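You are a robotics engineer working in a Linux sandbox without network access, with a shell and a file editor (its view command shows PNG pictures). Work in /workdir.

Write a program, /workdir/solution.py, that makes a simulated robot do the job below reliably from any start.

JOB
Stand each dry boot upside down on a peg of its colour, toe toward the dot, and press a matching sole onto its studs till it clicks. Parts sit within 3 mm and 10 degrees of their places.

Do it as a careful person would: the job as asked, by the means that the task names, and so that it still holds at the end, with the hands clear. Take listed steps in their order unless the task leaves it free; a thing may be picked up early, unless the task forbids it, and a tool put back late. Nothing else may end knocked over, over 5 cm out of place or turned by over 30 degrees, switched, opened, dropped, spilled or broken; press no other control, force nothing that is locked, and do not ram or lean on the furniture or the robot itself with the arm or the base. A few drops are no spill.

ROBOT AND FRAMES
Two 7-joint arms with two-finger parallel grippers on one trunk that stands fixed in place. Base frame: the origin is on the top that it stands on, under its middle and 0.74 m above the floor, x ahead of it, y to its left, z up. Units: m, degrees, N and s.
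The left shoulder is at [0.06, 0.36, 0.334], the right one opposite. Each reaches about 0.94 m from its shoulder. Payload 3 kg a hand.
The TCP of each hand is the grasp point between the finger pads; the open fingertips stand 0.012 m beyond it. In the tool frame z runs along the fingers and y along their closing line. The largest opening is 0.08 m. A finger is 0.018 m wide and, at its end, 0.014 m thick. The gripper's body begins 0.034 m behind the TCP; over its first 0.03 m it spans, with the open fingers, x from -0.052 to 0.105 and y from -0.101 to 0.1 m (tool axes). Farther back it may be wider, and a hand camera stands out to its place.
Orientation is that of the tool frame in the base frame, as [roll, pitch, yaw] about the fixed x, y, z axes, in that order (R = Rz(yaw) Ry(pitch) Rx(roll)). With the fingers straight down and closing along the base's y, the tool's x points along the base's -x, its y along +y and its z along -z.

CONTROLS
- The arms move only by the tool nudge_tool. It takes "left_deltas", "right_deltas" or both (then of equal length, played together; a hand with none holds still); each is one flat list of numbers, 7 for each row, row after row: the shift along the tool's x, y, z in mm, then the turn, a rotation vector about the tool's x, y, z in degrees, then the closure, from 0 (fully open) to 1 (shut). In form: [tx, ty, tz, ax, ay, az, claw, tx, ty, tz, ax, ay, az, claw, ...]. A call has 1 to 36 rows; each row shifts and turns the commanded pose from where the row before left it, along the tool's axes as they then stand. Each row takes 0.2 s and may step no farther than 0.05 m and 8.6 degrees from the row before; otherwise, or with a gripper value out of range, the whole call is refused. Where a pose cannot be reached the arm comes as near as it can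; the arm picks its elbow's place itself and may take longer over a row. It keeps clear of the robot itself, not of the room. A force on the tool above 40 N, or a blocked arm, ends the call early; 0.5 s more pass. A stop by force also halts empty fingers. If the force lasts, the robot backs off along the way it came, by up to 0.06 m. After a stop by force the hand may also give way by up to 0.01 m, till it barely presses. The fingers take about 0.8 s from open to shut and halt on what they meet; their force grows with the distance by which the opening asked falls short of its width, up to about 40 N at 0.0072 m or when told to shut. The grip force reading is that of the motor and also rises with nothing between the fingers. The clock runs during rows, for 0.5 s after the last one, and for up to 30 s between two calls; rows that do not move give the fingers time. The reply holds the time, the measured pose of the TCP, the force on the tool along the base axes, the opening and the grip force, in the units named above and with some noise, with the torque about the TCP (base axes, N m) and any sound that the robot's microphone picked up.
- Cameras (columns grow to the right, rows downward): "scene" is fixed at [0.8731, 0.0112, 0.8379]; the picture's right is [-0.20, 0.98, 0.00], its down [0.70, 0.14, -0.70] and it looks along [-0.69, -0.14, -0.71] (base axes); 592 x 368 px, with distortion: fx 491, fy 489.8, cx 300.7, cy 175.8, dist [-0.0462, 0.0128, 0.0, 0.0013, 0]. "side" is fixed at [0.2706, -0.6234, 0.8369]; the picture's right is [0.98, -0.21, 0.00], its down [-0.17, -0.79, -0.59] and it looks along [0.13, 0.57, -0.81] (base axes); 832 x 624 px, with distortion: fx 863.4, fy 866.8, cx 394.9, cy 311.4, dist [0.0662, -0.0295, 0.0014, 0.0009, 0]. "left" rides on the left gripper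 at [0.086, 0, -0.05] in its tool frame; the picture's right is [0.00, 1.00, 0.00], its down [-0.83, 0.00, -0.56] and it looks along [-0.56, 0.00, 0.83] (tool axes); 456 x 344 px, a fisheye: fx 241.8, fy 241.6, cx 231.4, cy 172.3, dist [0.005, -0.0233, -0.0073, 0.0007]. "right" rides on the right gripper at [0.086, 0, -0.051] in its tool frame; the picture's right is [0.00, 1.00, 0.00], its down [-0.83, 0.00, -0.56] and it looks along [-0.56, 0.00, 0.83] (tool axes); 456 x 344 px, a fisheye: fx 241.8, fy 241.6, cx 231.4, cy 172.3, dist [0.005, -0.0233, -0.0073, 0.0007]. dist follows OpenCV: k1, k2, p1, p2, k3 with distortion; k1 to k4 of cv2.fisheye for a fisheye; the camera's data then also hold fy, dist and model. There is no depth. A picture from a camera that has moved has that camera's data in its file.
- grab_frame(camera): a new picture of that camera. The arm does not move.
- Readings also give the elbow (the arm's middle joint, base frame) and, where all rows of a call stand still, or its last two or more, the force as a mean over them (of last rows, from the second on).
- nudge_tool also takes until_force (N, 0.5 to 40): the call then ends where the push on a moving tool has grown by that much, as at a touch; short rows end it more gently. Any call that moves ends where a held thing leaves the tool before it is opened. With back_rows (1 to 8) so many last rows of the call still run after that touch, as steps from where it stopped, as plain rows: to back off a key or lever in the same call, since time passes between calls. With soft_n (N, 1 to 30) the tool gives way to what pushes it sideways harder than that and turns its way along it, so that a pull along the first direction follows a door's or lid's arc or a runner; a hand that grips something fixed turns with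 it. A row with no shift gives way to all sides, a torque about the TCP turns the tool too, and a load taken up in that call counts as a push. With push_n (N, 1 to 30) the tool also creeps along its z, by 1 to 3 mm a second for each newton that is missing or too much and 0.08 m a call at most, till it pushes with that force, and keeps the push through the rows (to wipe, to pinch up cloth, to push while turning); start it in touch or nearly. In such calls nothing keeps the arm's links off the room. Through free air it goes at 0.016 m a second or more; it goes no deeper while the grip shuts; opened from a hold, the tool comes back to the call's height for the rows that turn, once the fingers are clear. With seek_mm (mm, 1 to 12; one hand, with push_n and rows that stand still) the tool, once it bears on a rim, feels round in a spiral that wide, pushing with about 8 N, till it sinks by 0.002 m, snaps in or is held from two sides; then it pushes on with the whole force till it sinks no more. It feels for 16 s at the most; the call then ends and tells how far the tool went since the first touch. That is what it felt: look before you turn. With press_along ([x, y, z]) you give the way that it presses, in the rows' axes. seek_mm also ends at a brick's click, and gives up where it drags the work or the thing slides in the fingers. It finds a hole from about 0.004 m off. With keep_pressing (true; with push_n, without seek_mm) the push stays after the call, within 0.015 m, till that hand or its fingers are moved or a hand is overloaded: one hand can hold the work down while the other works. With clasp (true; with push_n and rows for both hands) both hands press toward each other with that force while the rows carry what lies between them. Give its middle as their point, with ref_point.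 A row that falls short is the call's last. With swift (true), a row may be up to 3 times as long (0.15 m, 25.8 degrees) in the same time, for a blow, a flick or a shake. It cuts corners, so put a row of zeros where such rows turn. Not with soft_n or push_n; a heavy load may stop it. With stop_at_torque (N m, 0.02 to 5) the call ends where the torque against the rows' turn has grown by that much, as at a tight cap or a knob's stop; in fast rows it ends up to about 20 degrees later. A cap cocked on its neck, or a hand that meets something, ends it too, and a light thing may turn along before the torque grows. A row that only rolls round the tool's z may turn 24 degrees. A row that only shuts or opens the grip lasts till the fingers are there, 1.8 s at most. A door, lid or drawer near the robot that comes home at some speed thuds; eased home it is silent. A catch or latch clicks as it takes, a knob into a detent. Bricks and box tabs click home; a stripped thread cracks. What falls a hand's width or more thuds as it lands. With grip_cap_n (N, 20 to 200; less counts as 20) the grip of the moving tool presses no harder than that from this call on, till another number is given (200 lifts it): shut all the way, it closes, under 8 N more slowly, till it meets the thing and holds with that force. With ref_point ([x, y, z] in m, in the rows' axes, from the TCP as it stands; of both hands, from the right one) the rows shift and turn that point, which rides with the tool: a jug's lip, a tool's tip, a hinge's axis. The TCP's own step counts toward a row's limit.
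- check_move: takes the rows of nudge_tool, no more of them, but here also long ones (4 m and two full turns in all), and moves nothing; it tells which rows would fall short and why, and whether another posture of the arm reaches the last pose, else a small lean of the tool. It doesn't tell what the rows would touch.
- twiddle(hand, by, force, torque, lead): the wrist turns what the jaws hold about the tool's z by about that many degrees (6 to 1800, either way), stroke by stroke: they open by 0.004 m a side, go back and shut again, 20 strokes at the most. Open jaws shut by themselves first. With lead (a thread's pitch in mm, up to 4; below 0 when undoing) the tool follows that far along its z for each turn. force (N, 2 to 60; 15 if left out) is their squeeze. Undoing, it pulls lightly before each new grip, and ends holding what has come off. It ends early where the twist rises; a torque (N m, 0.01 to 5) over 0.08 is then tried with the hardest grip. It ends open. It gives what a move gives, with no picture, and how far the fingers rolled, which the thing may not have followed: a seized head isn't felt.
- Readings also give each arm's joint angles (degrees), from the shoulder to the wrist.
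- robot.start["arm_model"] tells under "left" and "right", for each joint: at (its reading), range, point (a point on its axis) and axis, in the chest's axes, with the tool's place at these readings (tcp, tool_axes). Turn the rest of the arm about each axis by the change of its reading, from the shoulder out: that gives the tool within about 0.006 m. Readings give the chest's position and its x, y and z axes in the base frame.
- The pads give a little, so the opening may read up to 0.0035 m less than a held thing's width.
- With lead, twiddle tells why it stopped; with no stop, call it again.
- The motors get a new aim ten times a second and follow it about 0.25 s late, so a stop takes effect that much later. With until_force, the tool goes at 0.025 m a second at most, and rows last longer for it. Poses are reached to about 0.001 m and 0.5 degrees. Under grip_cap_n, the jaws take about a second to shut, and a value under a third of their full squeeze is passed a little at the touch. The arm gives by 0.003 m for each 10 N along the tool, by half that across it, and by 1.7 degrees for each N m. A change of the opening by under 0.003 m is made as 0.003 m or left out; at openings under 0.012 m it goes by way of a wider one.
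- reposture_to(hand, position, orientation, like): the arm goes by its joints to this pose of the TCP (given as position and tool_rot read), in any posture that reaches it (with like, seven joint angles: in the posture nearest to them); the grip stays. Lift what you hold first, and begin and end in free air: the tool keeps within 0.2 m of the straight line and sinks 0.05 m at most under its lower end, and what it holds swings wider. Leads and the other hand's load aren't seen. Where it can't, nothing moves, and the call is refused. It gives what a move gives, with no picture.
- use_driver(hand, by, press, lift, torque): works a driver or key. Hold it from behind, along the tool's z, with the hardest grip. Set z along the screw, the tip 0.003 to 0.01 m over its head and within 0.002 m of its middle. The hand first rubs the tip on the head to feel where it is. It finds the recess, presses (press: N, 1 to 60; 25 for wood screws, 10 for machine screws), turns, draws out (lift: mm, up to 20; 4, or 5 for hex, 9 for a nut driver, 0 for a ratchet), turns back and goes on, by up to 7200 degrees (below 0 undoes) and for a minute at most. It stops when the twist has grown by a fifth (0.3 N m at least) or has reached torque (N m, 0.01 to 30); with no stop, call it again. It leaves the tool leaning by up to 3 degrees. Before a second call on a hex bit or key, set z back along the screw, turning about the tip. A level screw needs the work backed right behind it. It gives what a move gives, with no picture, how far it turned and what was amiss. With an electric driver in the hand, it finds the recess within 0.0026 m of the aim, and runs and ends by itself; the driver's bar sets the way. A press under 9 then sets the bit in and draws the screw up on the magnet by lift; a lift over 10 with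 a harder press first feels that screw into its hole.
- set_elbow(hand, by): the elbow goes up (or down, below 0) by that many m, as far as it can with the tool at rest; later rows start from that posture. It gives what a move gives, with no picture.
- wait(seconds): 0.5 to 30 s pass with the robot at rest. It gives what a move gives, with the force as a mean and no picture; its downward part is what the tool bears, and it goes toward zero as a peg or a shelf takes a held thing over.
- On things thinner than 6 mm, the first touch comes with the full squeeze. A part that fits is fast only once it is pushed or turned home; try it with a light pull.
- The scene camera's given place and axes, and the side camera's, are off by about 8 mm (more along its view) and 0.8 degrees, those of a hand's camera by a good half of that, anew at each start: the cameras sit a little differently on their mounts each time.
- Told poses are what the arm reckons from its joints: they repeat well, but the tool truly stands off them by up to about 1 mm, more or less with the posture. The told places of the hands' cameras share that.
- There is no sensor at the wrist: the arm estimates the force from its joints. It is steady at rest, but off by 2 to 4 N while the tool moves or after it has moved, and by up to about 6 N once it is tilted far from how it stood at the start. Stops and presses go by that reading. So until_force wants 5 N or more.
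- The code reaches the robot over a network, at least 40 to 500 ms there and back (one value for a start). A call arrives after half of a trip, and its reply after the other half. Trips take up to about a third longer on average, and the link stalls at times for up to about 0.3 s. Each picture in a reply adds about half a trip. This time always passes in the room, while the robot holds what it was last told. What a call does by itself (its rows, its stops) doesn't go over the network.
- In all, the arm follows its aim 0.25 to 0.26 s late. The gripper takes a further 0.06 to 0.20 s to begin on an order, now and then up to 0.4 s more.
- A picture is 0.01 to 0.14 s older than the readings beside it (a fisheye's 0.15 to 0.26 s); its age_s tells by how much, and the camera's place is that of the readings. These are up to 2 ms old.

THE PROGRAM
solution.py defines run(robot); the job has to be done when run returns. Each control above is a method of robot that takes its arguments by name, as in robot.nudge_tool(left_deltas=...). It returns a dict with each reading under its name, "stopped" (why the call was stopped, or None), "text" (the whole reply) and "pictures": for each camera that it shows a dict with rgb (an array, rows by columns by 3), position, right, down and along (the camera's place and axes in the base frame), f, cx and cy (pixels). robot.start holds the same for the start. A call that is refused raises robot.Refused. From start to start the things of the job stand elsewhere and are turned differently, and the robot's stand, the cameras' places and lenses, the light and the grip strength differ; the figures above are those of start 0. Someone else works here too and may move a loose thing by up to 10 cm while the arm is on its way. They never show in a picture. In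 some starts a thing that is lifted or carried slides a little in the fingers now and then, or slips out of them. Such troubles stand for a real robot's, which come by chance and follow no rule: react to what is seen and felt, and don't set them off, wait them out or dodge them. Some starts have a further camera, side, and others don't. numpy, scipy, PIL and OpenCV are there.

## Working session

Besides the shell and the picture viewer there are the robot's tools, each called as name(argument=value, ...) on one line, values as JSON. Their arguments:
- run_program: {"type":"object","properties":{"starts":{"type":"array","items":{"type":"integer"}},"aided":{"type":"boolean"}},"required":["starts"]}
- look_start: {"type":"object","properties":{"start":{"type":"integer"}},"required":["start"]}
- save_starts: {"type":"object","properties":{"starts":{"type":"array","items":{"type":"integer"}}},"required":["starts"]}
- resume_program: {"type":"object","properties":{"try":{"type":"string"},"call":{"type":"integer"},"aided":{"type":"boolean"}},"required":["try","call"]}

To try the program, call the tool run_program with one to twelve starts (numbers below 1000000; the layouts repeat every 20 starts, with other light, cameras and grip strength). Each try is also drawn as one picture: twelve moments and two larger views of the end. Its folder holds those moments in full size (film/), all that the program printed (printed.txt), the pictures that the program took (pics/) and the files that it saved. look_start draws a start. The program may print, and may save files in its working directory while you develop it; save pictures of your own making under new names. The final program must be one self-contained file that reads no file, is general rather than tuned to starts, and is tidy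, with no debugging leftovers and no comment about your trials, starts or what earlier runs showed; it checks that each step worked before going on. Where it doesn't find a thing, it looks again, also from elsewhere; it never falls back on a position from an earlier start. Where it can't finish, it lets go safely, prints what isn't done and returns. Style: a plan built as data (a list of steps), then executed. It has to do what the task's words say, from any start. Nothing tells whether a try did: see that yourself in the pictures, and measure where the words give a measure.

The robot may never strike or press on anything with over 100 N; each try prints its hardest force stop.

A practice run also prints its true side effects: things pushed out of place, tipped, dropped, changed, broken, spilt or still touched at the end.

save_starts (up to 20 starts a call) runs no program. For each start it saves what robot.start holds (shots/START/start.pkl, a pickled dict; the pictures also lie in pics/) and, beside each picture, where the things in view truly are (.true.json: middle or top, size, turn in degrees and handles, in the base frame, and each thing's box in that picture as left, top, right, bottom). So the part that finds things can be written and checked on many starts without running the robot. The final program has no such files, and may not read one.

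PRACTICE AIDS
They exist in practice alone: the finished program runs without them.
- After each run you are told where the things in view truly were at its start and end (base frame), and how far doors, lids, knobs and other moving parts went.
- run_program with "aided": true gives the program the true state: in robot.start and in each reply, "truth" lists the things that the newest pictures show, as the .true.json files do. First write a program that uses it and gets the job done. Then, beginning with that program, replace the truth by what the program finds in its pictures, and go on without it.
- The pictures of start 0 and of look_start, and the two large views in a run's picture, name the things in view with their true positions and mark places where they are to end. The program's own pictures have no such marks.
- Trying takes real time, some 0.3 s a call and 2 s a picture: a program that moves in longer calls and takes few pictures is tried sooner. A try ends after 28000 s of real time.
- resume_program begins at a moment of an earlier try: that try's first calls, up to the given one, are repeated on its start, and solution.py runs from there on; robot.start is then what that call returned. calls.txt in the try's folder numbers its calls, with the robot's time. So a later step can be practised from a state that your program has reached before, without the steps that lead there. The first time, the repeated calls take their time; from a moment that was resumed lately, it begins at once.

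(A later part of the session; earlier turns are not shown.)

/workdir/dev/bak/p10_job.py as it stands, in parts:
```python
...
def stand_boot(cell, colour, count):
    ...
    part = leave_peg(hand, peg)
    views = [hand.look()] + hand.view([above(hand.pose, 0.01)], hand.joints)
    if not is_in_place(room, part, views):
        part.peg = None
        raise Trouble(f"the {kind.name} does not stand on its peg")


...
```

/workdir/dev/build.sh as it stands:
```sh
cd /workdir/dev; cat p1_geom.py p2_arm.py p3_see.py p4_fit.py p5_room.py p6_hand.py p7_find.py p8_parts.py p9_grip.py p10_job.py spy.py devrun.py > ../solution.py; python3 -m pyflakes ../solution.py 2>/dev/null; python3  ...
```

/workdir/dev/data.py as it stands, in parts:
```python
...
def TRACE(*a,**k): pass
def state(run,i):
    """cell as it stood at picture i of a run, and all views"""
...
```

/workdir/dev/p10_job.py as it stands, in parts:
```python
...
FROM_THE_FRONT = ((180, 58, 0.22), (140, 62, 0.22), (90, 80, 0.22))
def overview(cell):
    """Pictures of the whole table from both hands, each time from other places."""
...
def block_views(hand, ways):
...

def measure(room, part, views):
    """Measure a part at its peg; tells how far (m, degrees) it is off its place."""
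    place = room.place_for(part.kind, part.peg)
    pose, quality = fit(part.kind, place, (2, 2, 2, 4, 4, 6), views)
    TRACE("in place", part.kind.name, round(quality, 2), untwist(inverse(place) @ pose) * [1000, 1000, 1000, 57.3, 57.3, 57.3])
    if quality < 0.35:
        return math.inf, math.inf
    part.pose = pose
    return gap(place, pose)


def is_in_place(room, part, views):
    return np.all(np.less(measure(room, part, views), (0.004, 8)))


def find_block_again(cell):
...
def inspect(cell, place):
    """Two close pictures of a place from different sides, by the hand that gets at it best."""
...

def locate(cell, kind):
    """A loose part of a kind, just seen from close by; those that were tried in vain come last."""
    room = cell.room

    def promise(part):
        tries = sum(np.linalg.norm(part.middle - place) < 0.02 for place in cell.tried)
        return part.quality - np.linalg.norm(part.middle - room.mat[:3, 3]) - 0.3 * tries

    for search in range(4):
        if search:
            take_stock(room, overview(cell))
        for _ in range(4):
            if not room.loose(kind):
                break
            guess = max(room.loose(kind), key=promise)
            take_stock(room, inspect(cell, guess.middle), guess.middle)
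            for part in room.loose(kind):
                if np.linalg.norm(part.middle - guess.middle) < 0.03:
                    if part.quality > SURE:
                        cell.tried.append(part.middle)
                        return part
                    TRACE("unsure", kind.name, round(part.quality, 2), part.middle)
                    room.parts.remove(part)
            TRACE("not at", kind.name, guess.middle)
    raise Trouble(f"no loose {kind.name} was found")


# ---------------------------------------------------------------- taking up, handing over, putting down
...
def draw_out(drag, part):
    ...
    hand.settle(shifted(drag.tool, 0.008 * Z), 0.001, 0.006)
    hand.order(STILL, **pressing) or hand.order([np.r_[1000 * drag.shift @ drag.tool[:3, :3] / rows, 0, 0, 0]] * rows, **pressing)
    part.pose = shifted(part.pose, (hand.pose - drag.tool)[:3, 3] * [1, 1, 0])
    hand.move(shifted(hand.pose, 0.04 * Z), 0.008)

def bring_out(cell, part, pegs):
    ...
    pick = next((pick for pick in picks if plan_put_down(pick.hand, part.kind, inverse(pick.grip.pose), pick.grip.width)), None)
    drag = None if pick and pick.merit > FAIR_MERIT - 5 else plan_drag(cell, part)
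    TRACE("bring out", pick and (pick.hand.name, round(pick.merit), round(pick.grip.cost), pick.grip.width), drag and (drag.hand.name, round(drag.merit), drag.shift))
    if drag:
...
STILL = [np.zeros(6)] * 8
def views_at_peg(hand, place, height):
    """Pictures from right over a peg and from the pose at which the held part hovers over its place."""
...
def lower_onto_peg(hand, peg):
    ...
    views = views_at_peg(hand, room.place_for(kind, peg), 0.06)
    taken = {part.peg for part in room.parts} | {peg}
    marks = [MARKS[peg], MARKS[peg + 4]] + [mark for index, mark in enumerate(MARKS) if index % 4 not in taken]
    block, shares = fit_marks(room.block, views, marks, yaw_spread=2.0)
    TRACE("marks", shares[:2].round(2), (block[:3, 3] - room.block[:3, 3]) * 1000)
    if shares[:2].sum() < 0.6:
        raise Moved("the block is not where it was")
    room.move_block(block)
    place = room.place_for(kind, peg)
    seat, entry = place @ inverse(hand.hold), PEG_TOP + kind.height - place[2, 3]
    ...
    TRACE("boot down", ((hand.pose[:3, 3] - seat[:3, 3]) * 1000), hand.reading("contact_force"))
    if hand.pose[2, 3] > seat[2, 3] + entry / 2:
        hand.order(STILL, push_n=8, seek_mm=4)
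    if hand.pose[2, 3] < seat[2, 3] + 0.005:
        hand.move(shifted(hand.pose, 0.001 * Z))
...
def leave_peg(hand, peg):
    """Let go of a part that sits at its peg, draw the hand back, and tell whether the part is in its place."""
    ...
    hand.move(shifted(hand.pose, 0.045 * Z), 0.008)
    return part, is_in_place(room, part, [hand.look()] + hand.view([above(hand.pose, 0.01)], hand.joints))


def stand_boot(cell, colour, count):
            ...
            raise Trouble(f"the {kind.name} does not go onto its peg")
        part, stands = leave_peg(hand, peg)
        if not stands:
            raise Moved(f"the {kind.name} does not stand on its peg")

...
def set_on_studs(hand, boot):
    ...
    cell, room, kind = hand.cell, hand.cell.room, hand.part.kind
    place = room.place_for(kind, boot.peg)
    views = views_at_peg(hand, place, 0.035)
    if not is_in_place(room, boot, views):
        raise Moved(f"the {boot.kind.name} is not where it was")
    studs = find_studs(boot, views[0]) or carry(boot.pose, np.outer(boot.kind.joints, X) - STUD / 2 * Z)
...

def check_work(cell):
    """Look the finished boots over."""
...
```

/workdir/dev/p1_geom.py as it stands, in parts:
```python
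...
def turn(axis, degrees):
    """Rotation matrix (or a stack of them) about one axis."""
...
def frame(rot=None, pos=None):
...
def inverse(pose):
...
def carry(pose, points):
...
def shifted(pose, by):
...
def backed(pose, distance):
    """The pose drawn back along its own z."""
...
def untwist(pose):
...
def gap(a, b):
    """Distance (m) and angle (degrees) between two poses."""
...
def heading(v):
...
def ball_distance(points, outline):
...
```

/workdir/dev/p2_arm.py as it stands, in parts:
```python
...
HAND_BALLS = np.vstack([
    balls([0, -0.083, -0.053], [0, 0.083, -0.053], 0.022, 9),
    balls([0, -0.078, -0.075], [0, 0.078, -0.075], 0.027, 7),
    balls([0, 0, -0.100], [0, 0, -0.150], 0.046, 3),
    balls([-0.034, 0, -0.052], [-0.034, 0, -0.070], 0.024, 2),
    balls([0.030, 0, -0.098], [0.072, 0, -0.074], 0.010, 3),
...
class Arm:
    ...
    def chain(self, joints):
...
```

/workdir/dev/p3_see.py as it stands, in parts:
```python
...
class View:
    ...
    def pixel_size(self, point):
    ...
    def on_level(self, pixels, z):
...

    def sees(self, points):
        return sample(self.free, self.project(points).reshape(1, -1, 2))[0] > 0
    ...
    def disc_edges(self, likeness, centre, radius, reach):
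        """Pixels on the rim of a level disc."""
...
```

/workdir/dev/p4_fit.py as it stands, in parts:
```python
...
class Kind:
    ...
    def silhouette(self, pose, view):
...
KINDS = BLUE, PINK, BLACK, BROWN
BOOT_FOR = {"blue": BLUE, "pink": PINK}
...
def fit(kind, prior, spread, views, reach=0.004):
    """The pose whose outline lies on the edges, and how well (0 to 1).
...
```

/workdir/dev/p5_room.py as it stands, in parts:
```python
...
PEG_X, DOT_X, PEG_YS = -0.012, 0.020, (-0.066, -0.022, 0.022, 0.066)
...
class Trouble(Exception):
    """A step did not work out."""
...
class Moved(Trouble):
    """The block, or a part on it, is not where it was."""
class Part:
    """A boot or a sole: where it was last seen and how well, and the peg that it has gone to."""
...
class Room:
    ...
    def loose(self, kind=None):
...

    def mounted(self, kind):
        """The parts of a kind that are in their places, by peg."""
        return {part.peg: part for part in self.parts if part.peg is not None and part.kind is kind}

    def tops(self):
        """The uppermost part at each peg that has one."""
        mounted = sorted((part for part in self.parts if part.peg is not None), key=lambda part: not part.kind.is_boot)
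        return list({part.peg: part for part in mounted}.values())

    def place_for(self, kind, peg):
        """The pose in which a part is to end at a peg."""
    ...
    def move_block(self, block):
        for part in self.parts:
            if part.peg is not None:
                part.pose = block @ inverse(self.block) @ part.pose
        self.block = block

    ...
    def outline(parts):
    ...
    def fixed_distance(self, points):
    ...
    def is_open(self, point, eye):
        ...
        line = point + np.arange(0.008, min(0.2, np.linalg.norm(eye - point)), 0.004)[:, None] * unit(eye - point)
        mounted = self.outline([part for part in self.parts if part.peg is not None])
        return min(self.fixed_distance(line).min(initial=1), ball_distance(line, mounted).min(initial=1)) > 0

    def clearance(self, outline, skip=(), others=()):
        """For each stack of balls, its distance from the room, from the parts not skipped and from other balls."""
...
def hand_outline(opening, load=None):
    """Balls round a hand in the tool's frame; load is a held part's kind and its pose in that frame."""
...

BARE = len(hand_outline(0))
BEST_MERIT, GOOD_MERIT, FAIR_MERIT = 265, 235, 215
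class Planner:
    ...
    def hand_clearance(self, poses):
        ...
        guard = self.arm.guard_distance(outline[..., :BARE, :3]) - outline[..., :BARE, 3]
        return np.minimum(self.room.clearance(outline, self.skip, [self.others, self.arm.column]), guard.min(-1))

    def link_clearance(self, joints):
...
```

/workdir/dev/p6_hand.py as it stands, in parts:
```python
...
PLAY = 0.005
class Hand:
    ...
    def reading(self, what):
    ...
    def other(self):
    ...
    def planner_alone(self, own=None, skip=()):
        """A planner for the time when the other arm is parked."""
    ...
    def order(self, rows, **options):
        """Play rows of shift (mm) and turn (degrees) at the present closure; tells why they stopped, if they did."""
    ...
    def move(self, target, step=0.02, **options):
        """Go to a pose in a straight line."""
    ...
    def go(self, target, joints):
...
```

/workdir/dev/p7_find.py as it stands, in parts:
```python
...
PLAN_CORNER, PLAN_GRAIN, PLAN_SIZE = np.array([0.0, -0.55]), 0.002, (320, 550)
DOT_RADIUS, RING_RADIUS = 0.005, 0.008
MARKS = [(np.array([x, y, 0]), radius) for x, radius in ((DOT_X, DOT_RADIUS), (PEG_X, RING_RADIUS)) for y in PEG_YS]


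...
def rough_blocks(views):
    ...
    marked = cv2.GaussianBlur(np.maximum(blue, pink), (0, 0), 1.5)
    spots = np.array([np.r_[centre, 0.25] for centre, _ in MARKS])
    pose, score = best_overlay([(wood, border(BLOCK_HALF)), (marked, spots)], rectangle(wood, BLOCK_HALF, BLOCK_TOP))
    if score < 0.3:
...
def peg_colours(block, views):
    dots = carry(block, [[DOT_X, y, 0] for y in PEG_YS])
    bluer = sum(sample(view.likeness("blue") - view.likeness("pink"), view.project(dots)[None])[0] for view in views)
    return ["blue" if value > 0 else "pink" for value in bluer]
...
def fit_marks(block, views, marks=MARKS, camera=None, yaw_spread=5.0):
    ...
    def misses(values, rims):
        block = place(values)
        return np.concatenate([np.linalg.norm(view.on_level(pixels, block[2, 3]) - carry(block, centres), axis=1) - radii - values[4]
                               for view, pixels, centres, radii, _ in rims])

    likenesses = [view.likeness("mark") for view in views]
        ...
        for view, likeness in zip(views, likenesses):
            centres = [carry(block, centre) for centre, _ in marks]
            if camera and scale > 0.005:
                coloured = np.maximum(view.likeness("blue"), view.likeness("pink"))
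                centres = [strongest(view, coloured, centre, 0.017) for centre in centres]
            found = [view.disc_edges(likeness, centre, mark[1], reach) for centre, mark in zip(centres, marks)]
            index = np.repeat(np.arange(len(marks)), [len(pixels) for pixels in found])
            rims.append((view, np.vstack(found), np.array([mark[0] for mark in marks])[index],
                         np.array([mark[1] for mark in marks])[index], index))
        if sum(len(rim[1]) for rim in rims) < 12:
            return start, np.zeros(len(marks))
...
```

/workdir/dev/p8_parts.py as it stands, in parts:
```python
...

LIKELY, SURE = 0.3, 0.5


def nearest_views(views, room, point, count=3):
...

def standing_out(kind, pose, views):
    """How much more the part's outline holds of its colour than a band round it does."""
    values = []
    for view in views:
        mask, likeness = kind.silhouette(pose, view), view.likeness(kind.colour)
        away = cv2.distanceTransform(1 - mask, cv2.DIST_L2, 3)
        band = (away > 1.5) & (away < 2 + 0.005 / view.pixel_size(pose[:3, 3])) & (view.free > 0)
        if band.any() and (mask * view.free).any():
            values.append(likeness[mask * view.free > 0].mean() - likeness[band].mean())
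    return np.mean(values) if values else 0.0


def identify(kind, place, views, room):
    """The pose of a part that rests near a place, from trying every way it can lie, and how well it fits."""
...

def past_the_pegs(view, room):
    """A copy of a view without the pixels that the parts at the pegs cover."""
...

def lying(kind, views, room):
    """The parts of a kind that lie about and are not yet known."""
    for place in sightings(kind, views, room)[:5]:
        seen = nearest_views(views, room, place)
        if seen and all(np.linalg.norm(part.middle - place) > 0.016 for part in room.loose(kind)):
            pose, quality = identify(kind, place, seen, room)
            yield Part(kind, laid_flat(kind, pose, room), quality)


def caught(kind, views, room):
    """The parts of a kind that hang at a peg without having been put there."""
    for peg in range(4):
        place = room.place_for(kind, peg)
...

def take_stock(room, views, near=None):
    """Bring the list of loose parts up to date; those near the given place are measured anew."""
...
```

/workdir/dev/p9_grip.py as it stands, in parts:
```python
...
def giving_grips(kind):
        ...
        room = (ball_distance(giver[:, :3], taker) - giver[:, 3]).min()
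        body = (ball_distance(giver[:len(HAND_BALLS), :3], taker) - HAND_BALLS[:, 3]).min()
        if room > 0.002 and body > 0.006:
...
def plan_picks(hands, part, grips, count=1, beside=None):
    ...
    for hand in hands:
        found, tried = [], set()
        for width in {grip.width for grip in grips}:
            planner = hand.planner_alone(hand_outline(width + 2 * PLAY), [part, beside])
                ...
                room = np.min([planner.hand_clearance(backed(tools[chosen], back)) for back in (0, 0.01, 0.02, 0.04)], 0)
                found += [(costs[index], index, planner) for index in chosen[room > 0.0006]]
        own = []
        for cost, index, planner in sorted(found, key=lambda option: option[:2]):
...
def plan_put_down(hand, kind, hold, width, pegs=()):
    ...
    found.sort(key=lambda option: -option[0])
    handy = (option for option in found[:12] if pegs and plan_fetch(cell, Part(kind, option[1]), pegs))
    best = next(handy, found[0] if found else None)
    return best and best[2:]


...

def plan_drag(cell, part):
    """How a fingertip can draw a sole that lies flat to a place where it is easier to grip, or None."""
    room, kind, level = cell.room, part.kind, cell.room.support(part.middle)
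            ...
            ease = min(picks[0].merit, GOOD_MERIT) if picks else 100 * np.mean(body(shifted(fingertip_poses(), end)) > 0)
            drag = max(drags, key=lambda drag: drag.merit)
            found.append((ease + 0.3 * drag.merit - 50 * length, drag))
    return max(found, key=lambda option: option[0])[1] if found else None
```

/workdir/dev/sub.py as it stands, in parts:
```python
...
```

```bash
cd /workdir/dev; python3 - <<'E'
from sub import *
sub('p5_room.py',
('''        return np.minimum(self.room.clearance(outline, self.skip, [self.others, self.arm.column]), guard.min(-1))
''','''        body = ball_distance(outline[..., :BODY, :3], self.room.outline(self.room.at_pegs())) - outline[..., :BODY, 3] - 0.005
        return np.min([self.room.clearance(outline, self.skip, [self.others, self.arm.column]), guard.min(-1), body.min(-1)], 0)
'''),
("BARE = len(hand_outline(0))","BODY, BARE = len(HAND_BALLS), len(hand_outline(0))"),
('''    def mounted(self, kind):
        """The parts of a kind that are in their places, by peg."""
        return {part.peg: part for part in self.parts if part.peg is not None and part.kind is kind}
''','''    def at_pegs(self):
        return [part for part in self.parts if part.peg is not None]

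    def mounted(self, kind):
        """The parts of a kind that are in their places, by peg."""
        return {part.peg: part for part in self.at_pegs() if part.kind is kind}
'''),
('''        mounted = sorted((part for part in self.parts if part.peg is not None), key=lambda part: not part.kind.is_boot)
        return list({part.peg: part for part in mounted}.values())
''','''        return list({part.peg: part for part in sorted(self.at_pegs(), key=lambda part: not part.kind.is_boot)}.values())
'''),
('''        for part in self.parts:
            if part.peg is not None:
                part.pose = block @ inverse(self.block) @ part.pose
''','''        for part in self.at_pegs():
            part.pose = block @ inverse(self.block) @ part.pose
'''),
('''        mounted = self.outline([part for part in self.parts if part.peg is not None])
        return min(self.fixed_distance(line).min(initial=1), ball_distance(line, mounted).min(initial=1)) > 0
''','''        return np.all(self.fixed_distance(line) > 0) and np.all(ball_distance(line, self.outline(self.at_pegs())) > 0)
'''))
sub('p3_see.py',('''    def sees(self, points):''','''    def without(self, parts):
        """A copy of the view in which the pixels that some parts cover do not count."""
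        view = copy.copy(self)
        for part in parts:
            view.free = view.free * (1 - cv2.dilate(part.kind.silhouette(part.pose, view), np.ones((5, 5))))
        return view

    def sees(self, points):'''))
func('p8_parts.py','past_the_pegs','')
func('p8_parts.py','standing_out','''
def standing_out(kind, pose, views):
    """How much more the part's outline holds of its colour than a band round it does, on the whole and anywhere."""
    values = []
    for view in views:
        mask, likeness = kind.silhouette(pose, view), view.likeness(kind.colour)
        away = cv2.distanceTransform(1 - mask, cv2.DIST_L2, 3)
        inside = likeness[mask * view.free > 0]
        band = likeness[(away > 2.5) & (away < 3 + 0.005 / view.pixel_size(pose[:3, 3])) & (view.free > 0)]
        if len(band) and len(inside):
            values.append(inside.mean() - (band.mean() + np.percentile(band, 93)) / 2)
    return np.mean(values) if values else 0.0
''')
func('p8_parts.py','lying','''
def lying(kind, views, room):
    """The parts of a kind that lie about and are not yet known."""
    def unexplained():
        return [view.without(room.at_pegs() + room.loose(kind)) for view in views]

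    for place in sightings(kind, unexplained(), room)[:5]:
        seen = nearest_views(unexplained(), room, place)
        if seen:
            pose, quality = identify(kind, place, seen, room)
            yield Part(kind, laid_flat(kind, pose, room), quality)
''')
func('p8_parts.py','take_stock','''
def take_stock(room, views, doubted=None):
    """Bring the list of loose parts up to date; a doubted one and its like close by are measured anew."""
    for part in room.loose():
        seen = nearest_views(views, room, part.middle, 2)
        again = doubted and part.kind is doubted.kind and np.linalg.norm(part.middle - doubted.middle) < NEAR
        if again or seen and standing_out(part.kind, part.pose, seen) < 0.1:
            room.parts.remove(part)
    for kind in KINDS:
        for part in itertools.chain(caught(kind, views, room), lying(kind, views, room)):
            known = [old.middle for old in room.parts if old.kind is kind]
            if part.quality > LIKELY and all(np.linalg.norm(part.middle - middle) > 0.012 for middle in known):
                room.parts.append(part)
''')
sub('p8_parts.py',("LIKELY, SURE = 0.3, 0.5\n","LIKELY, SURE = 0.3, 0.5\nNEAR = 0.035\n"))
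s=open('p8_parts.py').read().replace('\n\n\n\n\n\n','\n\n\n').replace('\n\n\n\n\n','\n\n\n'); open('p8_parts.py','w').write(s)
sub('p9_grip.py',
('''                found += [(costs[index], index, planner) for index in chosen[room > 0.0006]]
''','''                tight = 2000 * np.maximum(0.008 - body.hand_clearance(tools[chosen]), 0)
                found += [(costs[index] + more, index, planner) for index, more in zip(chosen[room > 0.0006], tight[room > 0.0006])]
'''),
('''        found, tried = [], set()
''','''        body, found, tried = hand.planner_alone(HAND_BALLS, [part, beside]), [], set()
'''),
('''    handy = (option for option in found[:12] if pegs and plan_fetch(cell, Part(kind, option[1]), pegs))
    best = next(handy, found[0] if found else None)
    return best and best[2:]
''','''    best, ease = found[0] if found else None, 0
    for option in found[:30] if pegs else ():
        plan = plan_fetch(cell, Part(kind, option[1]), pegs)
        if plan and plan[0].merit > ease:
            best, ease = option, plan[0].merit
            if ease > GOOD_MERIT:
                break
    return best and best[2:]
'''),
("giver[:len(HAND_BALLS), :3]","giver[:BODY, :3]"))
func('p10_job.py','locate','''
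def locate(cell, kind):
    """A loose part of a kind, just seen from close by; those that were tried in vain come last."""
    room = cell.room

    def promise(part):
        tries = sum(np.linalg.norm(part.middle - place) < 0.02 for place in cell.tried)
        return part.quality - np.linalg.norm(part.middle - room.mat[:3, 3]) - 0.3 * tries

    for search in range(4):
        if search:
            take_stock(room, overview(cell))
        for _ in range(4):
            if not room.loose(kind):
                break
            guess = max(room.loose(kind), key=promise)
            take_stock(room, inspect(cell, guess.middle), guess)
            there = [part for part in room.loose(kind) if np.linalg.norm(part.middle - guess.middle) < NEAR]
            best = max(there, key=lambda part: part.quality, default=None)
            sure = best and best.quality > SURE + 0.08 - 0.05 * search
            room.parts = [part for part in room.parts if part not in there or sure and part is best]
            if sure:
                cell.tried.append(best.middle)
                return best
            TRACE("not at", kind.name, guess.middle, best and round(best.quality, 2))
    raise Trouble(f"no loose {kind.name} was found")
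''')
sub('p10_job.py',
('''def measure(room, part, views):''','''def track_block(room, views):
    """Follow the block by the marks that no part hides; tells how well each of them was seen."""
    block, shares = fit_marks(room.block, [view.without(room.at_pegs()) for view in views], yaw_spread=2.0)
    TRACE("marks", shares.round(2), (block[:3, 3] - room.block[:3, 3]) * 1000, round(heading(block[:3, 0]), 1))
    if shares.sum() > 0.8:
        room.move_block(block)
    return shares


def measure(room, part, views):'''),
('''    taken = {part.peg for part in room.parts} | {peg}
    marks = [MARKS[peg], MARKS[peg + 4]] + [mark for index, mark in enumerate(MARKS) if index % 4 not in taken]
    block, shares = fit_marks(room.block, views, marks, yaw_spread=2.0)
    TRACE("marks", shares[:2].round(2), (block[:3, 3] - room.block[:3, 3]) * 1000)
    if shares[:2].sum() < 0.6:
        raise Moved("the block is not where it was")
    room.move_block(block)
''','''    if track_block(room, views)[peg::4].sum() < 0.8:
        raise Moved("the block is not where it was")
'''),
('''    if hand.pose[2, 3] > seat[2, 3] + entry / 2:
        hand.order(STILL, push_n=8, seek_mm=4)
''','''    for feeling in ({}, {"seek_mm": 4}):
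        if hand.pose[2, 3] > seat[2, 3] + 0.004:
            hand.order(STILL, push_n=8, **feeling)
            TRACE("BOOT PUSH", feeling, ((hand.pose[:3, 3] - seat[:3, 3]) * 1000), hand.reading("contact_force"))
'''),
('''    return part, is_in_place(room, part, [hand.look()] + hand.view([above(hand.pose, 0.01)], hand.joints))
''','''    views = [hand.look()] + hand.view([above(hand.pose, 0.01)], hand.joints)
    track_block(room, views)
    return is_in_place(room, part, views)
'''),
('''        part, stands = leave_peg(hand, peg)
        if not stands:
''','''        if not leave_peg(hand, peg):
'''),
('''    place = room.place_for(kind, boot.peg)
    views = views_at_peg(hand, place, 0.035)
''','''    place = room.place_for(kind, boot.peg)
    views = views_at_peg(hand, place, 0.035)
    track_block(room, views)
'''),
('''    hand.order(STILL, **pressing) or hand.order([np.r_[1000 * drag.shift @ drag.tool[:3, :3] / rows, 0, 0, 0]] * rows, **pressing)
''','''    if not hand.order(STILL, **pressing):
        hand.order([np.r_[1000 * drag.shift @ drag.tool[:3, :3] / rows, 0, 0, 0]] * rows, until_force=20, **pressing)
'''))
func('p10_job.py','check_work','''
def set_right(cell, sole):
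    """Grip a sole that sits askew with its boot, turn it to its place and press it down."""
    room, grip = cell.room, final_grip(sole.kind)
    boot = room.mounted(BOOT_FOR[room.colours[sole.peg]])[sole.peg]
    picks = plan_picks(cell.hands, sole, [grip], beside=boot)
    if not picks:
        raise Trouble(f"neither hand gets at the {sole.kind.name} on its boot")
    hand, tool = picks[0].hand, sole.pose @ grip.pose
    hand.other.park()
    hand.open(grip.width + 2 * PLAY)
    hand.go(backed(tool, 0.04), picks[0].joints)
    hand.settle(tool, 0.0005, 0.006)
    hand.take(sole, grip)
    seat = room.place_for(sole.kind, sole.peg) @ inverse(hand.hold)
    hand.move(shifted(seat, 0.001 * Z), 0.002, until_force=12)
    hand.order(STILL, push_n=25)
    hand.move(shifted(seat, 0.0005 * Z), 0.002)
    boot.pose = room.place_for(boot.kind, boot.peg)
    leave_peg(hand, sole.peg)


def check_work(cell):
    """Look the finished boots over, and set right those that have been turned."""
    room = cell.room
    views = block_views(cell.hands[0], FROM_THE_FRONT)
    if len(views) < 2:
        views += block_views(cell.hands[1], FROM_THE_FRONT)
    if track_block(room, views).sum() < 0.8:
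        raise Moved("the block is not where it was")
    off = [part for part in room.tops() if not is_in_place(room, part, views)]
    for part in off:
        if not part.kind.is_boot and measure(room, part, views)[0] < 0.012:
            set_right(cell, part)
    if off:
        raise Trouble("not in place: " + ", ".join(part.kind.name for part in off))
''')
func('p10_job.py','measure','''
def measure(room, part, views):
    """Measure a part at its peg; tells how far (m, degrees) it is off its place."""
    place, peg = room.place_for(part.kind, part.peg), room.peg(part.peg)
    pose, quality = fit(part.kind, place, (2, 2, 2, 4, 4, 6), views)
    if quality < SURE:
        starts = [peg @ frame(turn(Z, yaw)) @ inverse(peg) @ place for yaw in (15, -15, 30, -30)]
        turned = max((fit(part.kind, start, (2, 2, 2, 4, 4, 6), views) for start in starts), key=lambda option: option[1])
        pose, quality = turned if turned[1] > quality + 0.1 else (pose, quality)
    TRACE("in place", part.kind.name, round(quality, 2), untwist(inverse(place) @ pose) * [1000, 1000, 1000, 57.3, 57.3, 57.3])
    if quality < 0.35:
        return math.inf, math.inf
    part.pose = pose
    return gap(place, pose)
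''')
E
grep -n "marks=MARKS" p7_find.py; bash build.sh; cat > t16.py <<'E'
exec(open('/workdir/dev/data.py').read())
# block tracking against the truth, at the places where the trace says 'in place' or 'marks'
for n in sys.argv[1:]:
    run=f'018_start{n}'; out=[]
    for l in open(f'/workdir/runs/{run}/trace.txt'):
        if 'in place' in l or ' marks ' in l:
            i=int(l.split()[1])
            if i in out: continue
            out.append(i); cell,V=state(run,i-1); room=cell.room
            T=[t for v in V[i-2:i] for t in v.d['truth'] if 'block' in t['name']]
            b0=room.block.copy(); sh=track_block(room,V[i-2:i])
            print(n,i,l.split()[2],sh.round(1),(b0[:2,3]*1000).round(1),(room.block[:2,3]*1000).round(1),round(heading(room.block[:3,0]),1),T and (T[0]['centre'][:2],T[0]['yaw']))
E
python3 t16.py 16 0 > /tmp/a.txt & python3 t16.py 19 10 > /tmp/b.txt; wait; cat /tmp/a.txt /tmp/b.txt
```

```text
98:def fit_marks(block, views, marks=MARKS, camera=None, yaw_spread=5.0):
16 31 marks [1.  1.  0.9 1.  0.8 0.8 0.8 0.8] [226.9  50.4] [226.9  50.7] -0.5 ([0.227, 0.05], 90.0)
16 33 in [1.  1.  0.  1.  0.8 0.8 0.2 0.8] [226.9  50.7] [226.5  50.9] -0.5 ([0.227, 0.05], 90.0)
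16 48 marks [1.  1.  0.3 0.9 0.8 0.8 0.2 0.8] [226.9  50.7] [226.4  50.6] -0.4 ([0.227, 0.05], 90.0)
16 50 in [1.  1.  0.5 0.  0.8 0.8 0.2 0.2] [226.4  50.6] [226.3  50.7] -0.4 ([0.227, 0.05], 90.0)
16 60 marks [0.9 0.9 1.  0.  0.8 0.8 0.4 0.3] [226.4  50.6] [227.3  51. ] -0.5 ([0.227, 0.05], 90.0)
16 62 in [0.  0.9 1.  0.  0.1 0.8 0.5 0.3] [227.4  51. ] [227.5  51. ] -0.4 ([0.227, 0.05], 90.0)
16 72 marks [0.2 1.  0.3 0.9 0.  0.8 0.2 0.5] [227.4  51. ] [226.7  50.7] -0.0 ([0.227, 0.05], 90.0)
16 74 in [0.6 0.  0.1 0.8 0.4 0.1 0.1 0.2] [226.7  50.7] [226.5  53.9] -0.3 ([0.227, 0.053], 90.0)
16 88 in [0.6 0.2 0.  0.4 0.4 0.1 0.2 0.2] [226.7  50.7] [226.5  53.8] -0.8 ([0.227, 0.053], 90.0)
16 90 in [0.8 0.2 0.  0.2 0.4 0.1 0.2 0.2] [226.7  50.7] [226.7  53.9] -0.7 ([0.227, 0.053], 90.0)
16 98 in [0.  0.6 0.3 0.  0.4 0.2 0.2 0.2] [226.7  50.7] [226.5  53.9] -0.8 ([0.227, 0.053], 90.0)
16 100 in [0.  0.6 0.2 0.  0.4 0.2 0.2 0.2] [226.7  50.7] [226.6  53.8] -0.7 ([0.227, 0.054], 90.0)
16 108 in [0.5 0.  0.6 0.3 0.3 0.  0.2 0.3] [226.7  50.7] [226.9  54.3] -0.8 ([0.227, 0.054], 90.0)
16 119 in [1.  0.8 0.8 0.9 0.2 0.1 0.  0.2] [228.  54.] [226.3  54.2] -0.2 ([0.227, 0.054], 90.0)
16 126 in [0.  0.3 0.6 0.  0.  0.1 0.4 0.4] [226.3  54.1] [226.4  53.7] -0.3 ([0.227, 0.054], 90.0)
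16 128 in [0.  0.2 0.8 0.  0.  0.1 0.5 0.4] [226.3  54.1] [226.5  53.5] -0.2 ([0.227, 0.053], 90.0)
16 140 in [0.3 0.  0.8 0.  0.1 0.  0.5 0.3] [226.3  54.1] [226.8  53.9] -0.6 ([0.227, 0.053], 90.0)
16 142 in [0.2 0.  0.7 0.1 0.1 0.  0.4 0.3] [226.3  54.1] [226.8  54.1] -0.8 ([0.226, 0.054], 90.0)
16 145 in [0.9 0.9 0.8 0.9 0.2 0.1 0.  0.2] [226.3  54.1] [226.2  54.2] -0.2 ([0.226, 0.054], 90.0)
0 31 marks [1.  1.  1.  0.9 0.8 0.8 0.8 0.8] [227.2 -49.9] [227.6 -50.3] 0.2 ([0.227, -0.05], 90.0)
0 33 in [1.  1.  1.  0.  0.8 0.8 0.8 0.2] [227.6 -50.3] [227.9 -50.2] 0.2 ([0.227, -0.05], 90.0)
0 48 marks [1.  1.  0.9 0.5 0.8 0.8 0.8 0.2] [227.6 -50.3] [227.6 -50.3] 0.2 ([0.227, -0.05], 90.0)
0 50 in [1.  1.  0.  0.5 0.8 0.8 0.2 0.3] [227.6 -50.3] [227.7 -50.2] 0.2 ([0.227, -0.05], 90.0)
0 60 marks [1.  1.  0.2 0.8 0.8 0.9 0.1 0.2] [227.6 -50.3] [227.3 -49.5] -0.2 ([0.227, -0.05], 90.0)
0 62 in [1.  0.  0.4 0.9 0.8 0.1 0.2 0.4] [227.4 -49.6] [227.4 -49.7] -0.2 ([0.227, -0.05], 90.0)
0 72 marks [1.  0.3 0.6 0.  0.9 0.1 0.3 0.4] [227.4 -49.6] [227.2 -50.2] 0.3 ([0.227, -0.05], 90.0)
0 74 in [0.  0.3 0.6 0.  0.1 0.1 0.3 0.4] [227.4 -50.2] [227.3 -50.2] 0.1 ([0.227, -0.05], 90.0)
0 87 in [0.  0.9 0.6 0.  0.2 0.4 0.3 0.2] [227.4 -50.2] [227.2 -49.8] -0.3 ([0.227, -0.05], 90.0)
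0 89 in [0.  0.9 0.6 0.  0.3 0.5 0.2 0.1] [227.4 -50.2] [227.2 -49.5] -0.4 ([0.227, -0.05], 90.0)
0 101 in [0.6 0.2 0.  0.5 0.2 0.2 0.2 0.2] [227.4 -50.2] [227.7 -49.8] 0.1 ([0.227, -0.05], 90.0)
0 103 in [0.5 0.3 0.  0.5 0.2 0.2 0.2 0.2] [227.4 -50.2] [227.5 -49.9] 0.1 ([0.227, -0.05], 90.0)
0 110 in [0.  0.4 0.3 0.  0.  0.1 0.3 0.4] [227.4 -50.2] [227.2 -50.2] 0.3 ([0.227, -0.05], 90.0)
0 112 in [0.  0.3 0.6 0.  0.  0.1 0.4 0.4] [227.4 -50.2] [227.3 -50. ] 0.2 ([0.227, -0.05], 90.0)
0 128 in [0.2 0.  0.6 0.6 0.1 0.  0.2 0.3] [227.4 -50.2] [227.2 -50.1] 0.0 ([0.227, -0.05], 90.0)
0 130 in [0.2 0.  0.5 0.7 0.1 0.1 0.2 0.3] [227.4 -50.2] [227.1 -50.3] 0.0 ([0.227, -0.05], 90.0)
0 133 in [0.8 0.9 0.9 0.9 0.2 0.2 0.1 0.1] [227.4 -50.2] [227.  -50.3] 0.1 ([0.227, -0.05], 90.0)
19 31 marks [0.9 0.9 0.9 1.  0.8 0.8 0.8 0.8] [226.6  49.9] [226.8  49.8] -0.2 ([0.227, 0.05], 90.0)
19 33 in [1.  1.  0.  1.  0.8 0.8 0.2 0.8] [226.8  49.8] [227.   49.7] -0.2 ([0.227, 0.05], 90.0)
19 63 marks [1.  1.  0.5 0.9 0.8 0.8 0.2 0.8] [226.8  49.8] [226.7  49.9] -0.3 ([0.227, 0.05], 90.0)
19 65 in [1.  1.  0.5 0.  0.8 0.8 0.2 0.2] [226.6  49.9] [226.4  49.9] -0.2 ([0.227, 0.05], 90.0)
19 75 marks [1.  1.  0.9 0.4 0.8 0.8 0.3 0.4] [226.6  49.9] [226.2  50.1] 0.1 ([0.227, 0.05], 90.0)
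19 77 in [0.  1.  1.  0.  0.1 0.7 0.5 0.4] [226.2  50.1] [226.2  49.9] 0.1 ([0.227, 0.05], 90.0)
19 97 in [0.9 1.  0.  0.4 0.5 0.8 0.2 0.2] [226.2  50.1] [226.8  50. ] -0.4 ([0.227, 0.05], 90.0)
19 99 in [0.7 0.9 0.  0.4 0.3 0.7 0.1 0.2] [226.2  50.1] [226.6  49.9] -0.5 ([0.227, 0.05], 90.0)
19 110 in [1.  0.6 0.5 0.  0.6 0.6 0.2 0.2] [226.2  50.1] [226.5  49.9] -0.4 ([0.227, 0.05], 90.0)
19 121 in [1.  1.  0.8 0.8 0.2 0.7 0.  0. ] [228.  50.] [226.5  50.5] -0.1 ([0.227, 0.05], 90.0)
19 133 marks [1.  0.8 0.3 0.9 0.6 0.6 0.2 0.8] [226.5  50.4] [226.5  50.1] -0.4 ([0.227, 0.05], 90.0)
19 135 in [1.  0.7 0.4 0.  0.6 0.6 0.2 0.2] [226.4  50.1] [226.6  50.1] -0.4 ([0.227, 0.05], 90.0)
19 142 in [0.8 0.5 0.5 0.  0.5 0.6 0.2 0.2] [226.4  50.1] [226.5  50.1] -0.4 ([0.227, 0.05], 90.0)
19 144 in [0.7 0.6 0.4 0.  0.4 0.6 0.2 0.2] [226.4  50.1] [226.5  50. ] -0.4 ([0.227, 0.051], 90.0)
19 151 in [0.  1.  0.9 0.  0.  0.8 0.5 0.3] [226.4  50.1] [226.7  50.5] -0.2 ([0.227, 0.051], 90.0)
19 153 in [0.  0.9 0.8 0.  0.  0.8 0.3 0.3] [226.4  50.1] [226.9  50.7] -0.1 ([0.227, 0.051], 90.0)
19 166 in [1.  1.  0.8 0.9 0.2 0.8 0.1 0.1] [226.4  50.1] [226.5  50.8] -0.1 ([0.227, 0.051], 90.0)
19 189 in [1.  1.  0.8 0.8 0.3 0.7 0.1 0.1] [226.4  50.1] [226.4  51. ] -0.1 ([0.227, 0.051], 90.0)
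10 31 marks [1.  1.  1.  0.9 0.8 0.8 0.8 0.8] [177.  50.] [177.4  49.7] -0.1 ([0.177, 0.05], 90.0)
10 33 in [1.  1.  1.  0.  0.8 0.8 0.8 0.2] [177.4  49.7] [177.1  50.1] -0.1 ([0.177, 0.05], 90.0)
10 48 marks [1.  1.  0.9 0.5 0.8 0.8 0.8 0.2] [177.4  49.7] [177.1  49.7] 0.1 ([0.177, 0.05], 90.0)
10 50 in [1.  1.  0.  0.6 0.8 0.8 0.2 0.3] [177.1  49.7] [176.8  50. ] 0.2 ([0.177, 0.05], 90.0)
10 60 marks [1.  0.9 0.4 0.9 0.8 0.8 0.2 0.4] [177.1  49.7] [176.7  50.1] 0.2 ([0.177, 0.05], 90.0)
10 62 in [1.  0.  0.6 0.9 0.8 0.1 0.2 0.5] [176.7  50.1] [176.9  50. ] 0.1 ([0.177, 0.05], 90.0)
10 72 marks [0.9 0.2 0.9 0.3 0.8 0.1 0.4 0.4] [176.7  50.1] [176.7  50. ] 0.2 ([0.177, 0.05], 90.0)
10 74 in [0.  0.3 0.6 0.  0.1 0.2 0.4 0.4] [176.8  50. ] [176.5  50.3] 0.2 ([0.177, 0.05], 90.0)
10 85 in [0.  0.9 0.3 0.  0.3 0.5 0.2 0.2] [176.8  50. ] [176.8  49.8] 0.1 ([0.177, 0.05], 90.0)
10 87 in [0.  0.9 0.3 0.  0.3 0.4 0.2 0.2] [176.8  50. ] [177.   50.3] 0.1 ([0.177, 0.051], 90.0)
10 98 in [0.4 0.3 0.  0.5 0.3 0.2 0.2 0.2] [176.8  50. ] [176.7  50.5] 0.2 ([0.177, 0.051], 90.0)
10 100 in [0.6 0.2 0.  0.4 0.3 0.2 0.1 0.2] [176.8  50. ] [176.9  50.8] 0.1 ([0.177, 0.051], 90.0)
10 112 in [0.1 0.  0.5 0.6 0.1 0.1 0.2 0.3] [176.8  50. ] [176.5  50.8] 0.1 ([0.177, 0.051], 90.0)
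10 114 in [0.1 0.  0.5 0.6 0.  0.  0.2 0.3] [176.8  50. ] [176.6  50.6] 0.2 ([0.177, 0.051], 90.0)
10 131 in [0.  0.1 0.4 0.  0.  0.  0.2 0.3] [176.8  50. ] [176.7  51.1] 0.1 ([0.177, 0.051], 90.0)
10 133 in [0.  0.2 0.3 0.  0.  0.  0.2 0.3] [176.8  50. ] [176.5  50.9] -0.0 ([0.176, 0.051], 90.0)
10 136 in [0.9 0.8 0.7 0.8 0.1 0.  0.  0. ] [176.8  50. ] [176.   50.9] -0.1 ([0.176, 0.051], 90.0)
```

```bash
cd /workdir/dev; python3 - <<'E'
from sub import *
s=open('p7_find.py').read()
s=s.replace("def fit_marks(block, views, marks=MARKS, camera=None, yaw_spread=5.0):","def fit_marks(block, views, camera=None, yaw_spread=5.0):")
a=s.index("def fit_marks"); t=s[a:]
t=t.replace("""            centres = [carry(block, centre) for centre, _ in marks]
""","""            centres = carry(block, MARKS)
""").replace("""            found = [view.disc_edges(likeness, centre, mark[1], reach) for centre, mark in zip(centres, marks)]
            index = np.repeat(np.arange(len(marks)), [len(pixels) for pixels in found])
            rims.append((view, np.vstack(found), np.array([mark[0] for mark in marks])[index],
                         np.array([mark[1] for mark in marks])[index], index))
""","""            found = [view.disc_edges(likeness, centre, radius, reach) for centre, radius in zip(centres, MARK_RADII)]
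            rims.append((view, np.vstack(found), np.repeat(np.arange(len(MARKS)), [len(pixels) for pixels in found])))
""").replace("""        return np.concatenate([np.linalg.norm(view.on_level(pixels, block[2, 3]) - carry(block, centres), axis=1) - radii - values[4]
                               for view, pixels, centres, radii, _ in rims])
""","""        return np.concatenate([np.linalg.norm(view.on_level(pixels, block[2, 3]) - carry(block, MARKS[index]), axis=1)
                               - MARK_RADII[index] - values[4] for view, pixels, index in rims])
""").replace("len(marks)","len(MARKS)").replace("rim[4]","rim[2]")
s=s[:a]+t
s=s.replace("""DOT_RADIUS, RING_RADIUS = 0.005, 0.008
MARKS = [(np.array([x, y, 0]), radius) for x, radius in ((DOT_X, DOT_RADIUS), (PEG_X, RING_RADIUS)) for y in PEG_YS]
""","""MARKS = np.array([[x, y, 0] for x in (DOT_X, PEG_X) for y in PEG_YS])
MARK_RADII = np.repeat([0.005, 0.008], len(PEG_YS))
""").replace("    spots = np.array([np.r_[centre, 0.25] for centre, _ in MARKS])\n","    spots = np.c_[MARKS, np.full(len(MARKS), 0.25)]\n")
s=s.replace("    dots = carry(block, [[DOT_X, y, 0] for y in PEG_YS])\n","    dots = carry(block, MARKS[:len(PEG_YS)])\n")
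open('p7_find.py','w').write(s)
E
grep -n "MARKS\|_RADIUS" p*.py; bash build.sh; python3 t16.py 19 | head -3; python3 b4.py 0 1 2 3 4 5 6 7 8 9 > /tmp/a.txt & python3 b4.py 10 11 12 13 14 15 16 17 18 19 > /tmp/b.txt; wait; cat /tmp/a.txt /tmp/b.txt | sed 's/\[[-0-9, ]*\] //g' | cut -c1-170
```

```text
p7_find.py:4:MARKS = np.array([[x, y, 0] for x in (DOT_X, PEG_X) for y in PEG_YS])
p7_find.py:77:    spots = np.c_[MARKS, np.full(len(MARKS), 0.25)]
p7_find.py:85:    dots = carry(block, MARKS[:len(PEG_YS)])
p7_find.py:113:        return np.concatenate([np.linalg.norm(view.on_level(pixels, block[2, 3]) - carry(block, MARKS[index]), axis=1)
p7_find.py:120:            centres = carry(block, MARKS)
p7_find.py:125:            rims.append((view, np.vstack(found), np.repeat(np.arange(len(MARKS)), [len(pixels) for pixels in found])))
p7_find.py:127:            return start, np.zeros(len(MARKS))
p7_find.py:136:    return block, np.bincount(np.concatenate([rim[2] for rim in rims]), fitting, len(MARKS)) / (28 * len(views))
19 31 marks [0.9 0.9 0.9 1.  0.8 0.8 0.8 0.8] [226.6  49.9] [226.8  49.8] -0.2 ([0.227, 0.05], 90.0)
19 33 in [1.  1.  0.  1.  0.8 0.8 0.2 0.8] [226.8  49.8] [227.   49.7] -0.2 ([0.227, 0.05], 90.0)
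19 63 marks [1.  1.  0.5 0.9 0.8 0.8 0.2 0.8] [226.8  49.8] [226.7  49.9] -0.3 ([0.227, 0.05], 90.0)
0 pegs [270, 270, 271, 274]
    black [0.119 0.051] reloc  r m224 c31 w44 t15 legs 3
    brown [0.343 0.251] direct r m244 c0 w20 t0 legs 2
    brown [ 0.122 -0.217] reloc  l m158 c39 w37 t30 legs 3
         drag l m273 [0.02  0.035 0.   ] lean 24 free 0.0070 legs 3 9s -> reloc  l m238 c11 w20 t15 [72, 30, 6, 124, 23, 31, -119]
1 pegs [267, 274, 269, 271]
    brown [ 0.215 -0.063] direct l m265 c0 w20 t0 legs 3
    brown [ 0.2   -0.316] NONE 0
         drag l m263 [0.035 0.061 0.   ] lean 24 free 0.0070 legs 2 30s -> direct l m241 c0 w20 t0 [55, 41, 20, 105, -22, 37, -85]
2 pegs [271, 274, 273, 271]
    brown [0.116 0.124] direct r m242 c0 w20 t0 legs 3
3 pegs [274, 273, 270, 269]
    black [ 0.111 -0.011] NONE 0
         drag l m289 [ 0.035 -0.061  0.   ] lean 32 free 0.0070 legs 3 7s -> direct l m228 c0 w24 t0 [77, 18, 1, 148, -2, 15, 103]
    black [0.11  0.098] direct r m243 c0 w24 t0 legs 3
    brown [0.277 0.356] reloc  l m222 c19 w20 t30 legs 1
4 pegs [274, 273, 270, 269]
    brown [ 0.275 -0.243] direct l m224 c0 w20 t0 legs 2
5 pegs [274, 270, 270, 274]
    black [0.431 0.277] direct l m252 c0 w24 t0 legs 1
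6 pegs [272, 272, 273, 267]
    black [0.329 0.343] direct l m225 c0 w24 t0 legs 2
    black [ 0.205 -0.063] direct l m265 c0 w24 t0 legs 3
    brown [0.389 0.405] direct l m238 c0 w20 t0 legs 1
7 pegs [267, 269, 269, 268]
    black [ 0.124 -0.153] direct l m242 c0 w24 t0 legs 4
    brown [ 0.204 -0.421] reloc  r m212 c19 w20 t45 legs 1
         drag r m242 [-0.02  -0.035  0.   ] lean 32 free 0.0070 legs 2 7s -> reloc  r m211 c19 w20 t45 [-31, 12, 1, 162, -9, 51, -1]
8 pegs [270, 273, 272, 270]
    black [0.171 0.156] direct r m259 c0 w24 t0 legs 3
    brown [0.362 0.3  ] direct l m224 c0 w20 t0 legs 2
9 pegs [270, 273, 272, 270]
    black [ 0.164 -0.072] reloc  l m222 c7 w24 t0 legs 3
    brown [0.174 0.155] reloc  r m242 c11 w20 t15 legs 3
10 pegs [274, 273, 267, 270]
    black [ 0.282 -0.019] reloc  r m259 c7 w24 t0 legs 2
    black [ 0.192 -0.276] reloc  r m191 c39 w44 t45 legs 1
         drag l m277 [0.02  0.035 0.   ] lean 24 free 0.0070 legs 2 26s -> reloc  l m236 c11 w24 t15 [76, 33, 0, 124, 4, 8, -187]
    brown [0.091 0.152] reloc  r m221 c7 w20 t0 legs 3
    brown [0.27  0.091] reloc  r m236 c27 w37 t0 legs 2
11 pegs [273, 274, 269, 267]
    black [0.311 0.369] direct l m223 c0 w24 t0 legs 2
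    brown [0.236 0.176] reloc  r m213 c11 w20 t15 legs 3
         drag r m292 [0.   0.04 0.  ] lean 8 free 0.0068 legs 3 24s -> direct r m242 c0 w20 t0 [44, 38, 29, 114, -30, 36, -193]
12 pegs [270, 273, 272, 270]
    brown [ 0.147 -0.213] reloc  l m212 c31 w37 t15 legs 3
         drag l m294 [0.02  0.035 0.   ] lean 16 free 0.0070 legs 3 34s -> direct l m250 c0 w20 t0 [79, 28, 0, 126, 0, 25, 15]
13 pegs [271, 269, 269, 266]
    black [0.22  0.227] reloc  l m216 c19 w24 t45 legs 1
    black [ 0.107 -0.196] reloc  l m226 c11 w24 t15 legs 2
14 pegs [272, 274, 274, 271]
    brown [ 0.111 -0.163] direct l m235 c0 w20 t0 legs 3
15 pegs [270, 270, 272, 273]
    black [ 0.288 -0.355] direct r m222 c0 w24 t0 legs 2
    brown [ 0.143 -0.156] reloc  l m227 c27 w37 t0 legs 3
    brown [0.123 0.013] NONE 0
         drag r m294 [0.   0.07 0.  ] lean 24 free 0.0070 legs 3 12s -> reloc  r m242 c7 w20 t0 [34, 26, 41, 143, -46, 23, -137]
16 pegs [274, 273, 270, 269]
    black [0.099 0.234] NONE 0
         drag r m246 [-0.   -0.04  0.  ] lean 32 free 0.0020 legs 3 7s -> reloc  r m217 c34 w44 t15 [88, 28, 0, 130, 43, 13, -77]
    brown [0.147 0.038] NONE 0
         drag r m267 [0.  0.1 0. ] lean 8 free 0.0064 legs 3 10s -> direct r m250 c0 w20 t0 [50, 27, 26, 134, -29, 24, 89]
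17 pegs [271, 274, 273, 271]
    brown [ 0.12  -0.175] reloc  l m223 c7 w20 t0 legs 2
18 pegs [265, 268, 269, 274]
    black [ 0.184 -0.133] reloc  r m217 c19 w24 t30 legs 3
    brown [ 0.472 -0.281] direct r m266 c0 w20 t0 legs 1
19 pegs [274, 273, 270, 269]
    black [0.337 0.34 ] direct r m226 c0 w24 t0 legs 2
    black [0.131 0.104] reloc  r m205 c27 w44 t0 legs 3
         drag r m285 [0.   0.07 0.  ] lean 16 free 0.0070 legs 3 14s -> reloc  r m230 c7 w24 t0 [83, 27, -1, 129, 1, 24, -3]
    brown [0.128 0.009] NONE 0
         drag l m256 [-0.   -0.07  0.  ] lean 32 free 0.0043 legs 3 6s -> direct l m254 c0 w20 t0 [40, 21, 34, 148, -39, 18, -77]
```

```bash
cd /workdir/dev; python3 - <<'E'
from sub import *
sub('p9_grip.py',
('''            drag = max(drags, key=lambda drag: drag.merit)
            found.append((ease + 0.3 * drag.merit - 50 * length, drag))
''','''            drag = max(drags, key=lambda drag: drag.merit)
            if ease > least:
                found.append((ease + 0.3 * drag.merit - 50 * length, drag))
'''),
('''def plan_drag(cell, part):
    """How a fingertip can draw a sole that lies flat to a place where it is easier to grip, or None."""''',
'''def plan_drag(cell, part, least=0):
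    """How a fingertip can draw a sole that lies flat to a place where its grip has at least some merit, or None."""'''))
sub('p10_job.py',("else plan_drag(cell, part)\n","else plan_drag(cell, part, pick.merit + 8 if pick else 0)\n"))
E
bash build.sh
```

```text
(no output)
```

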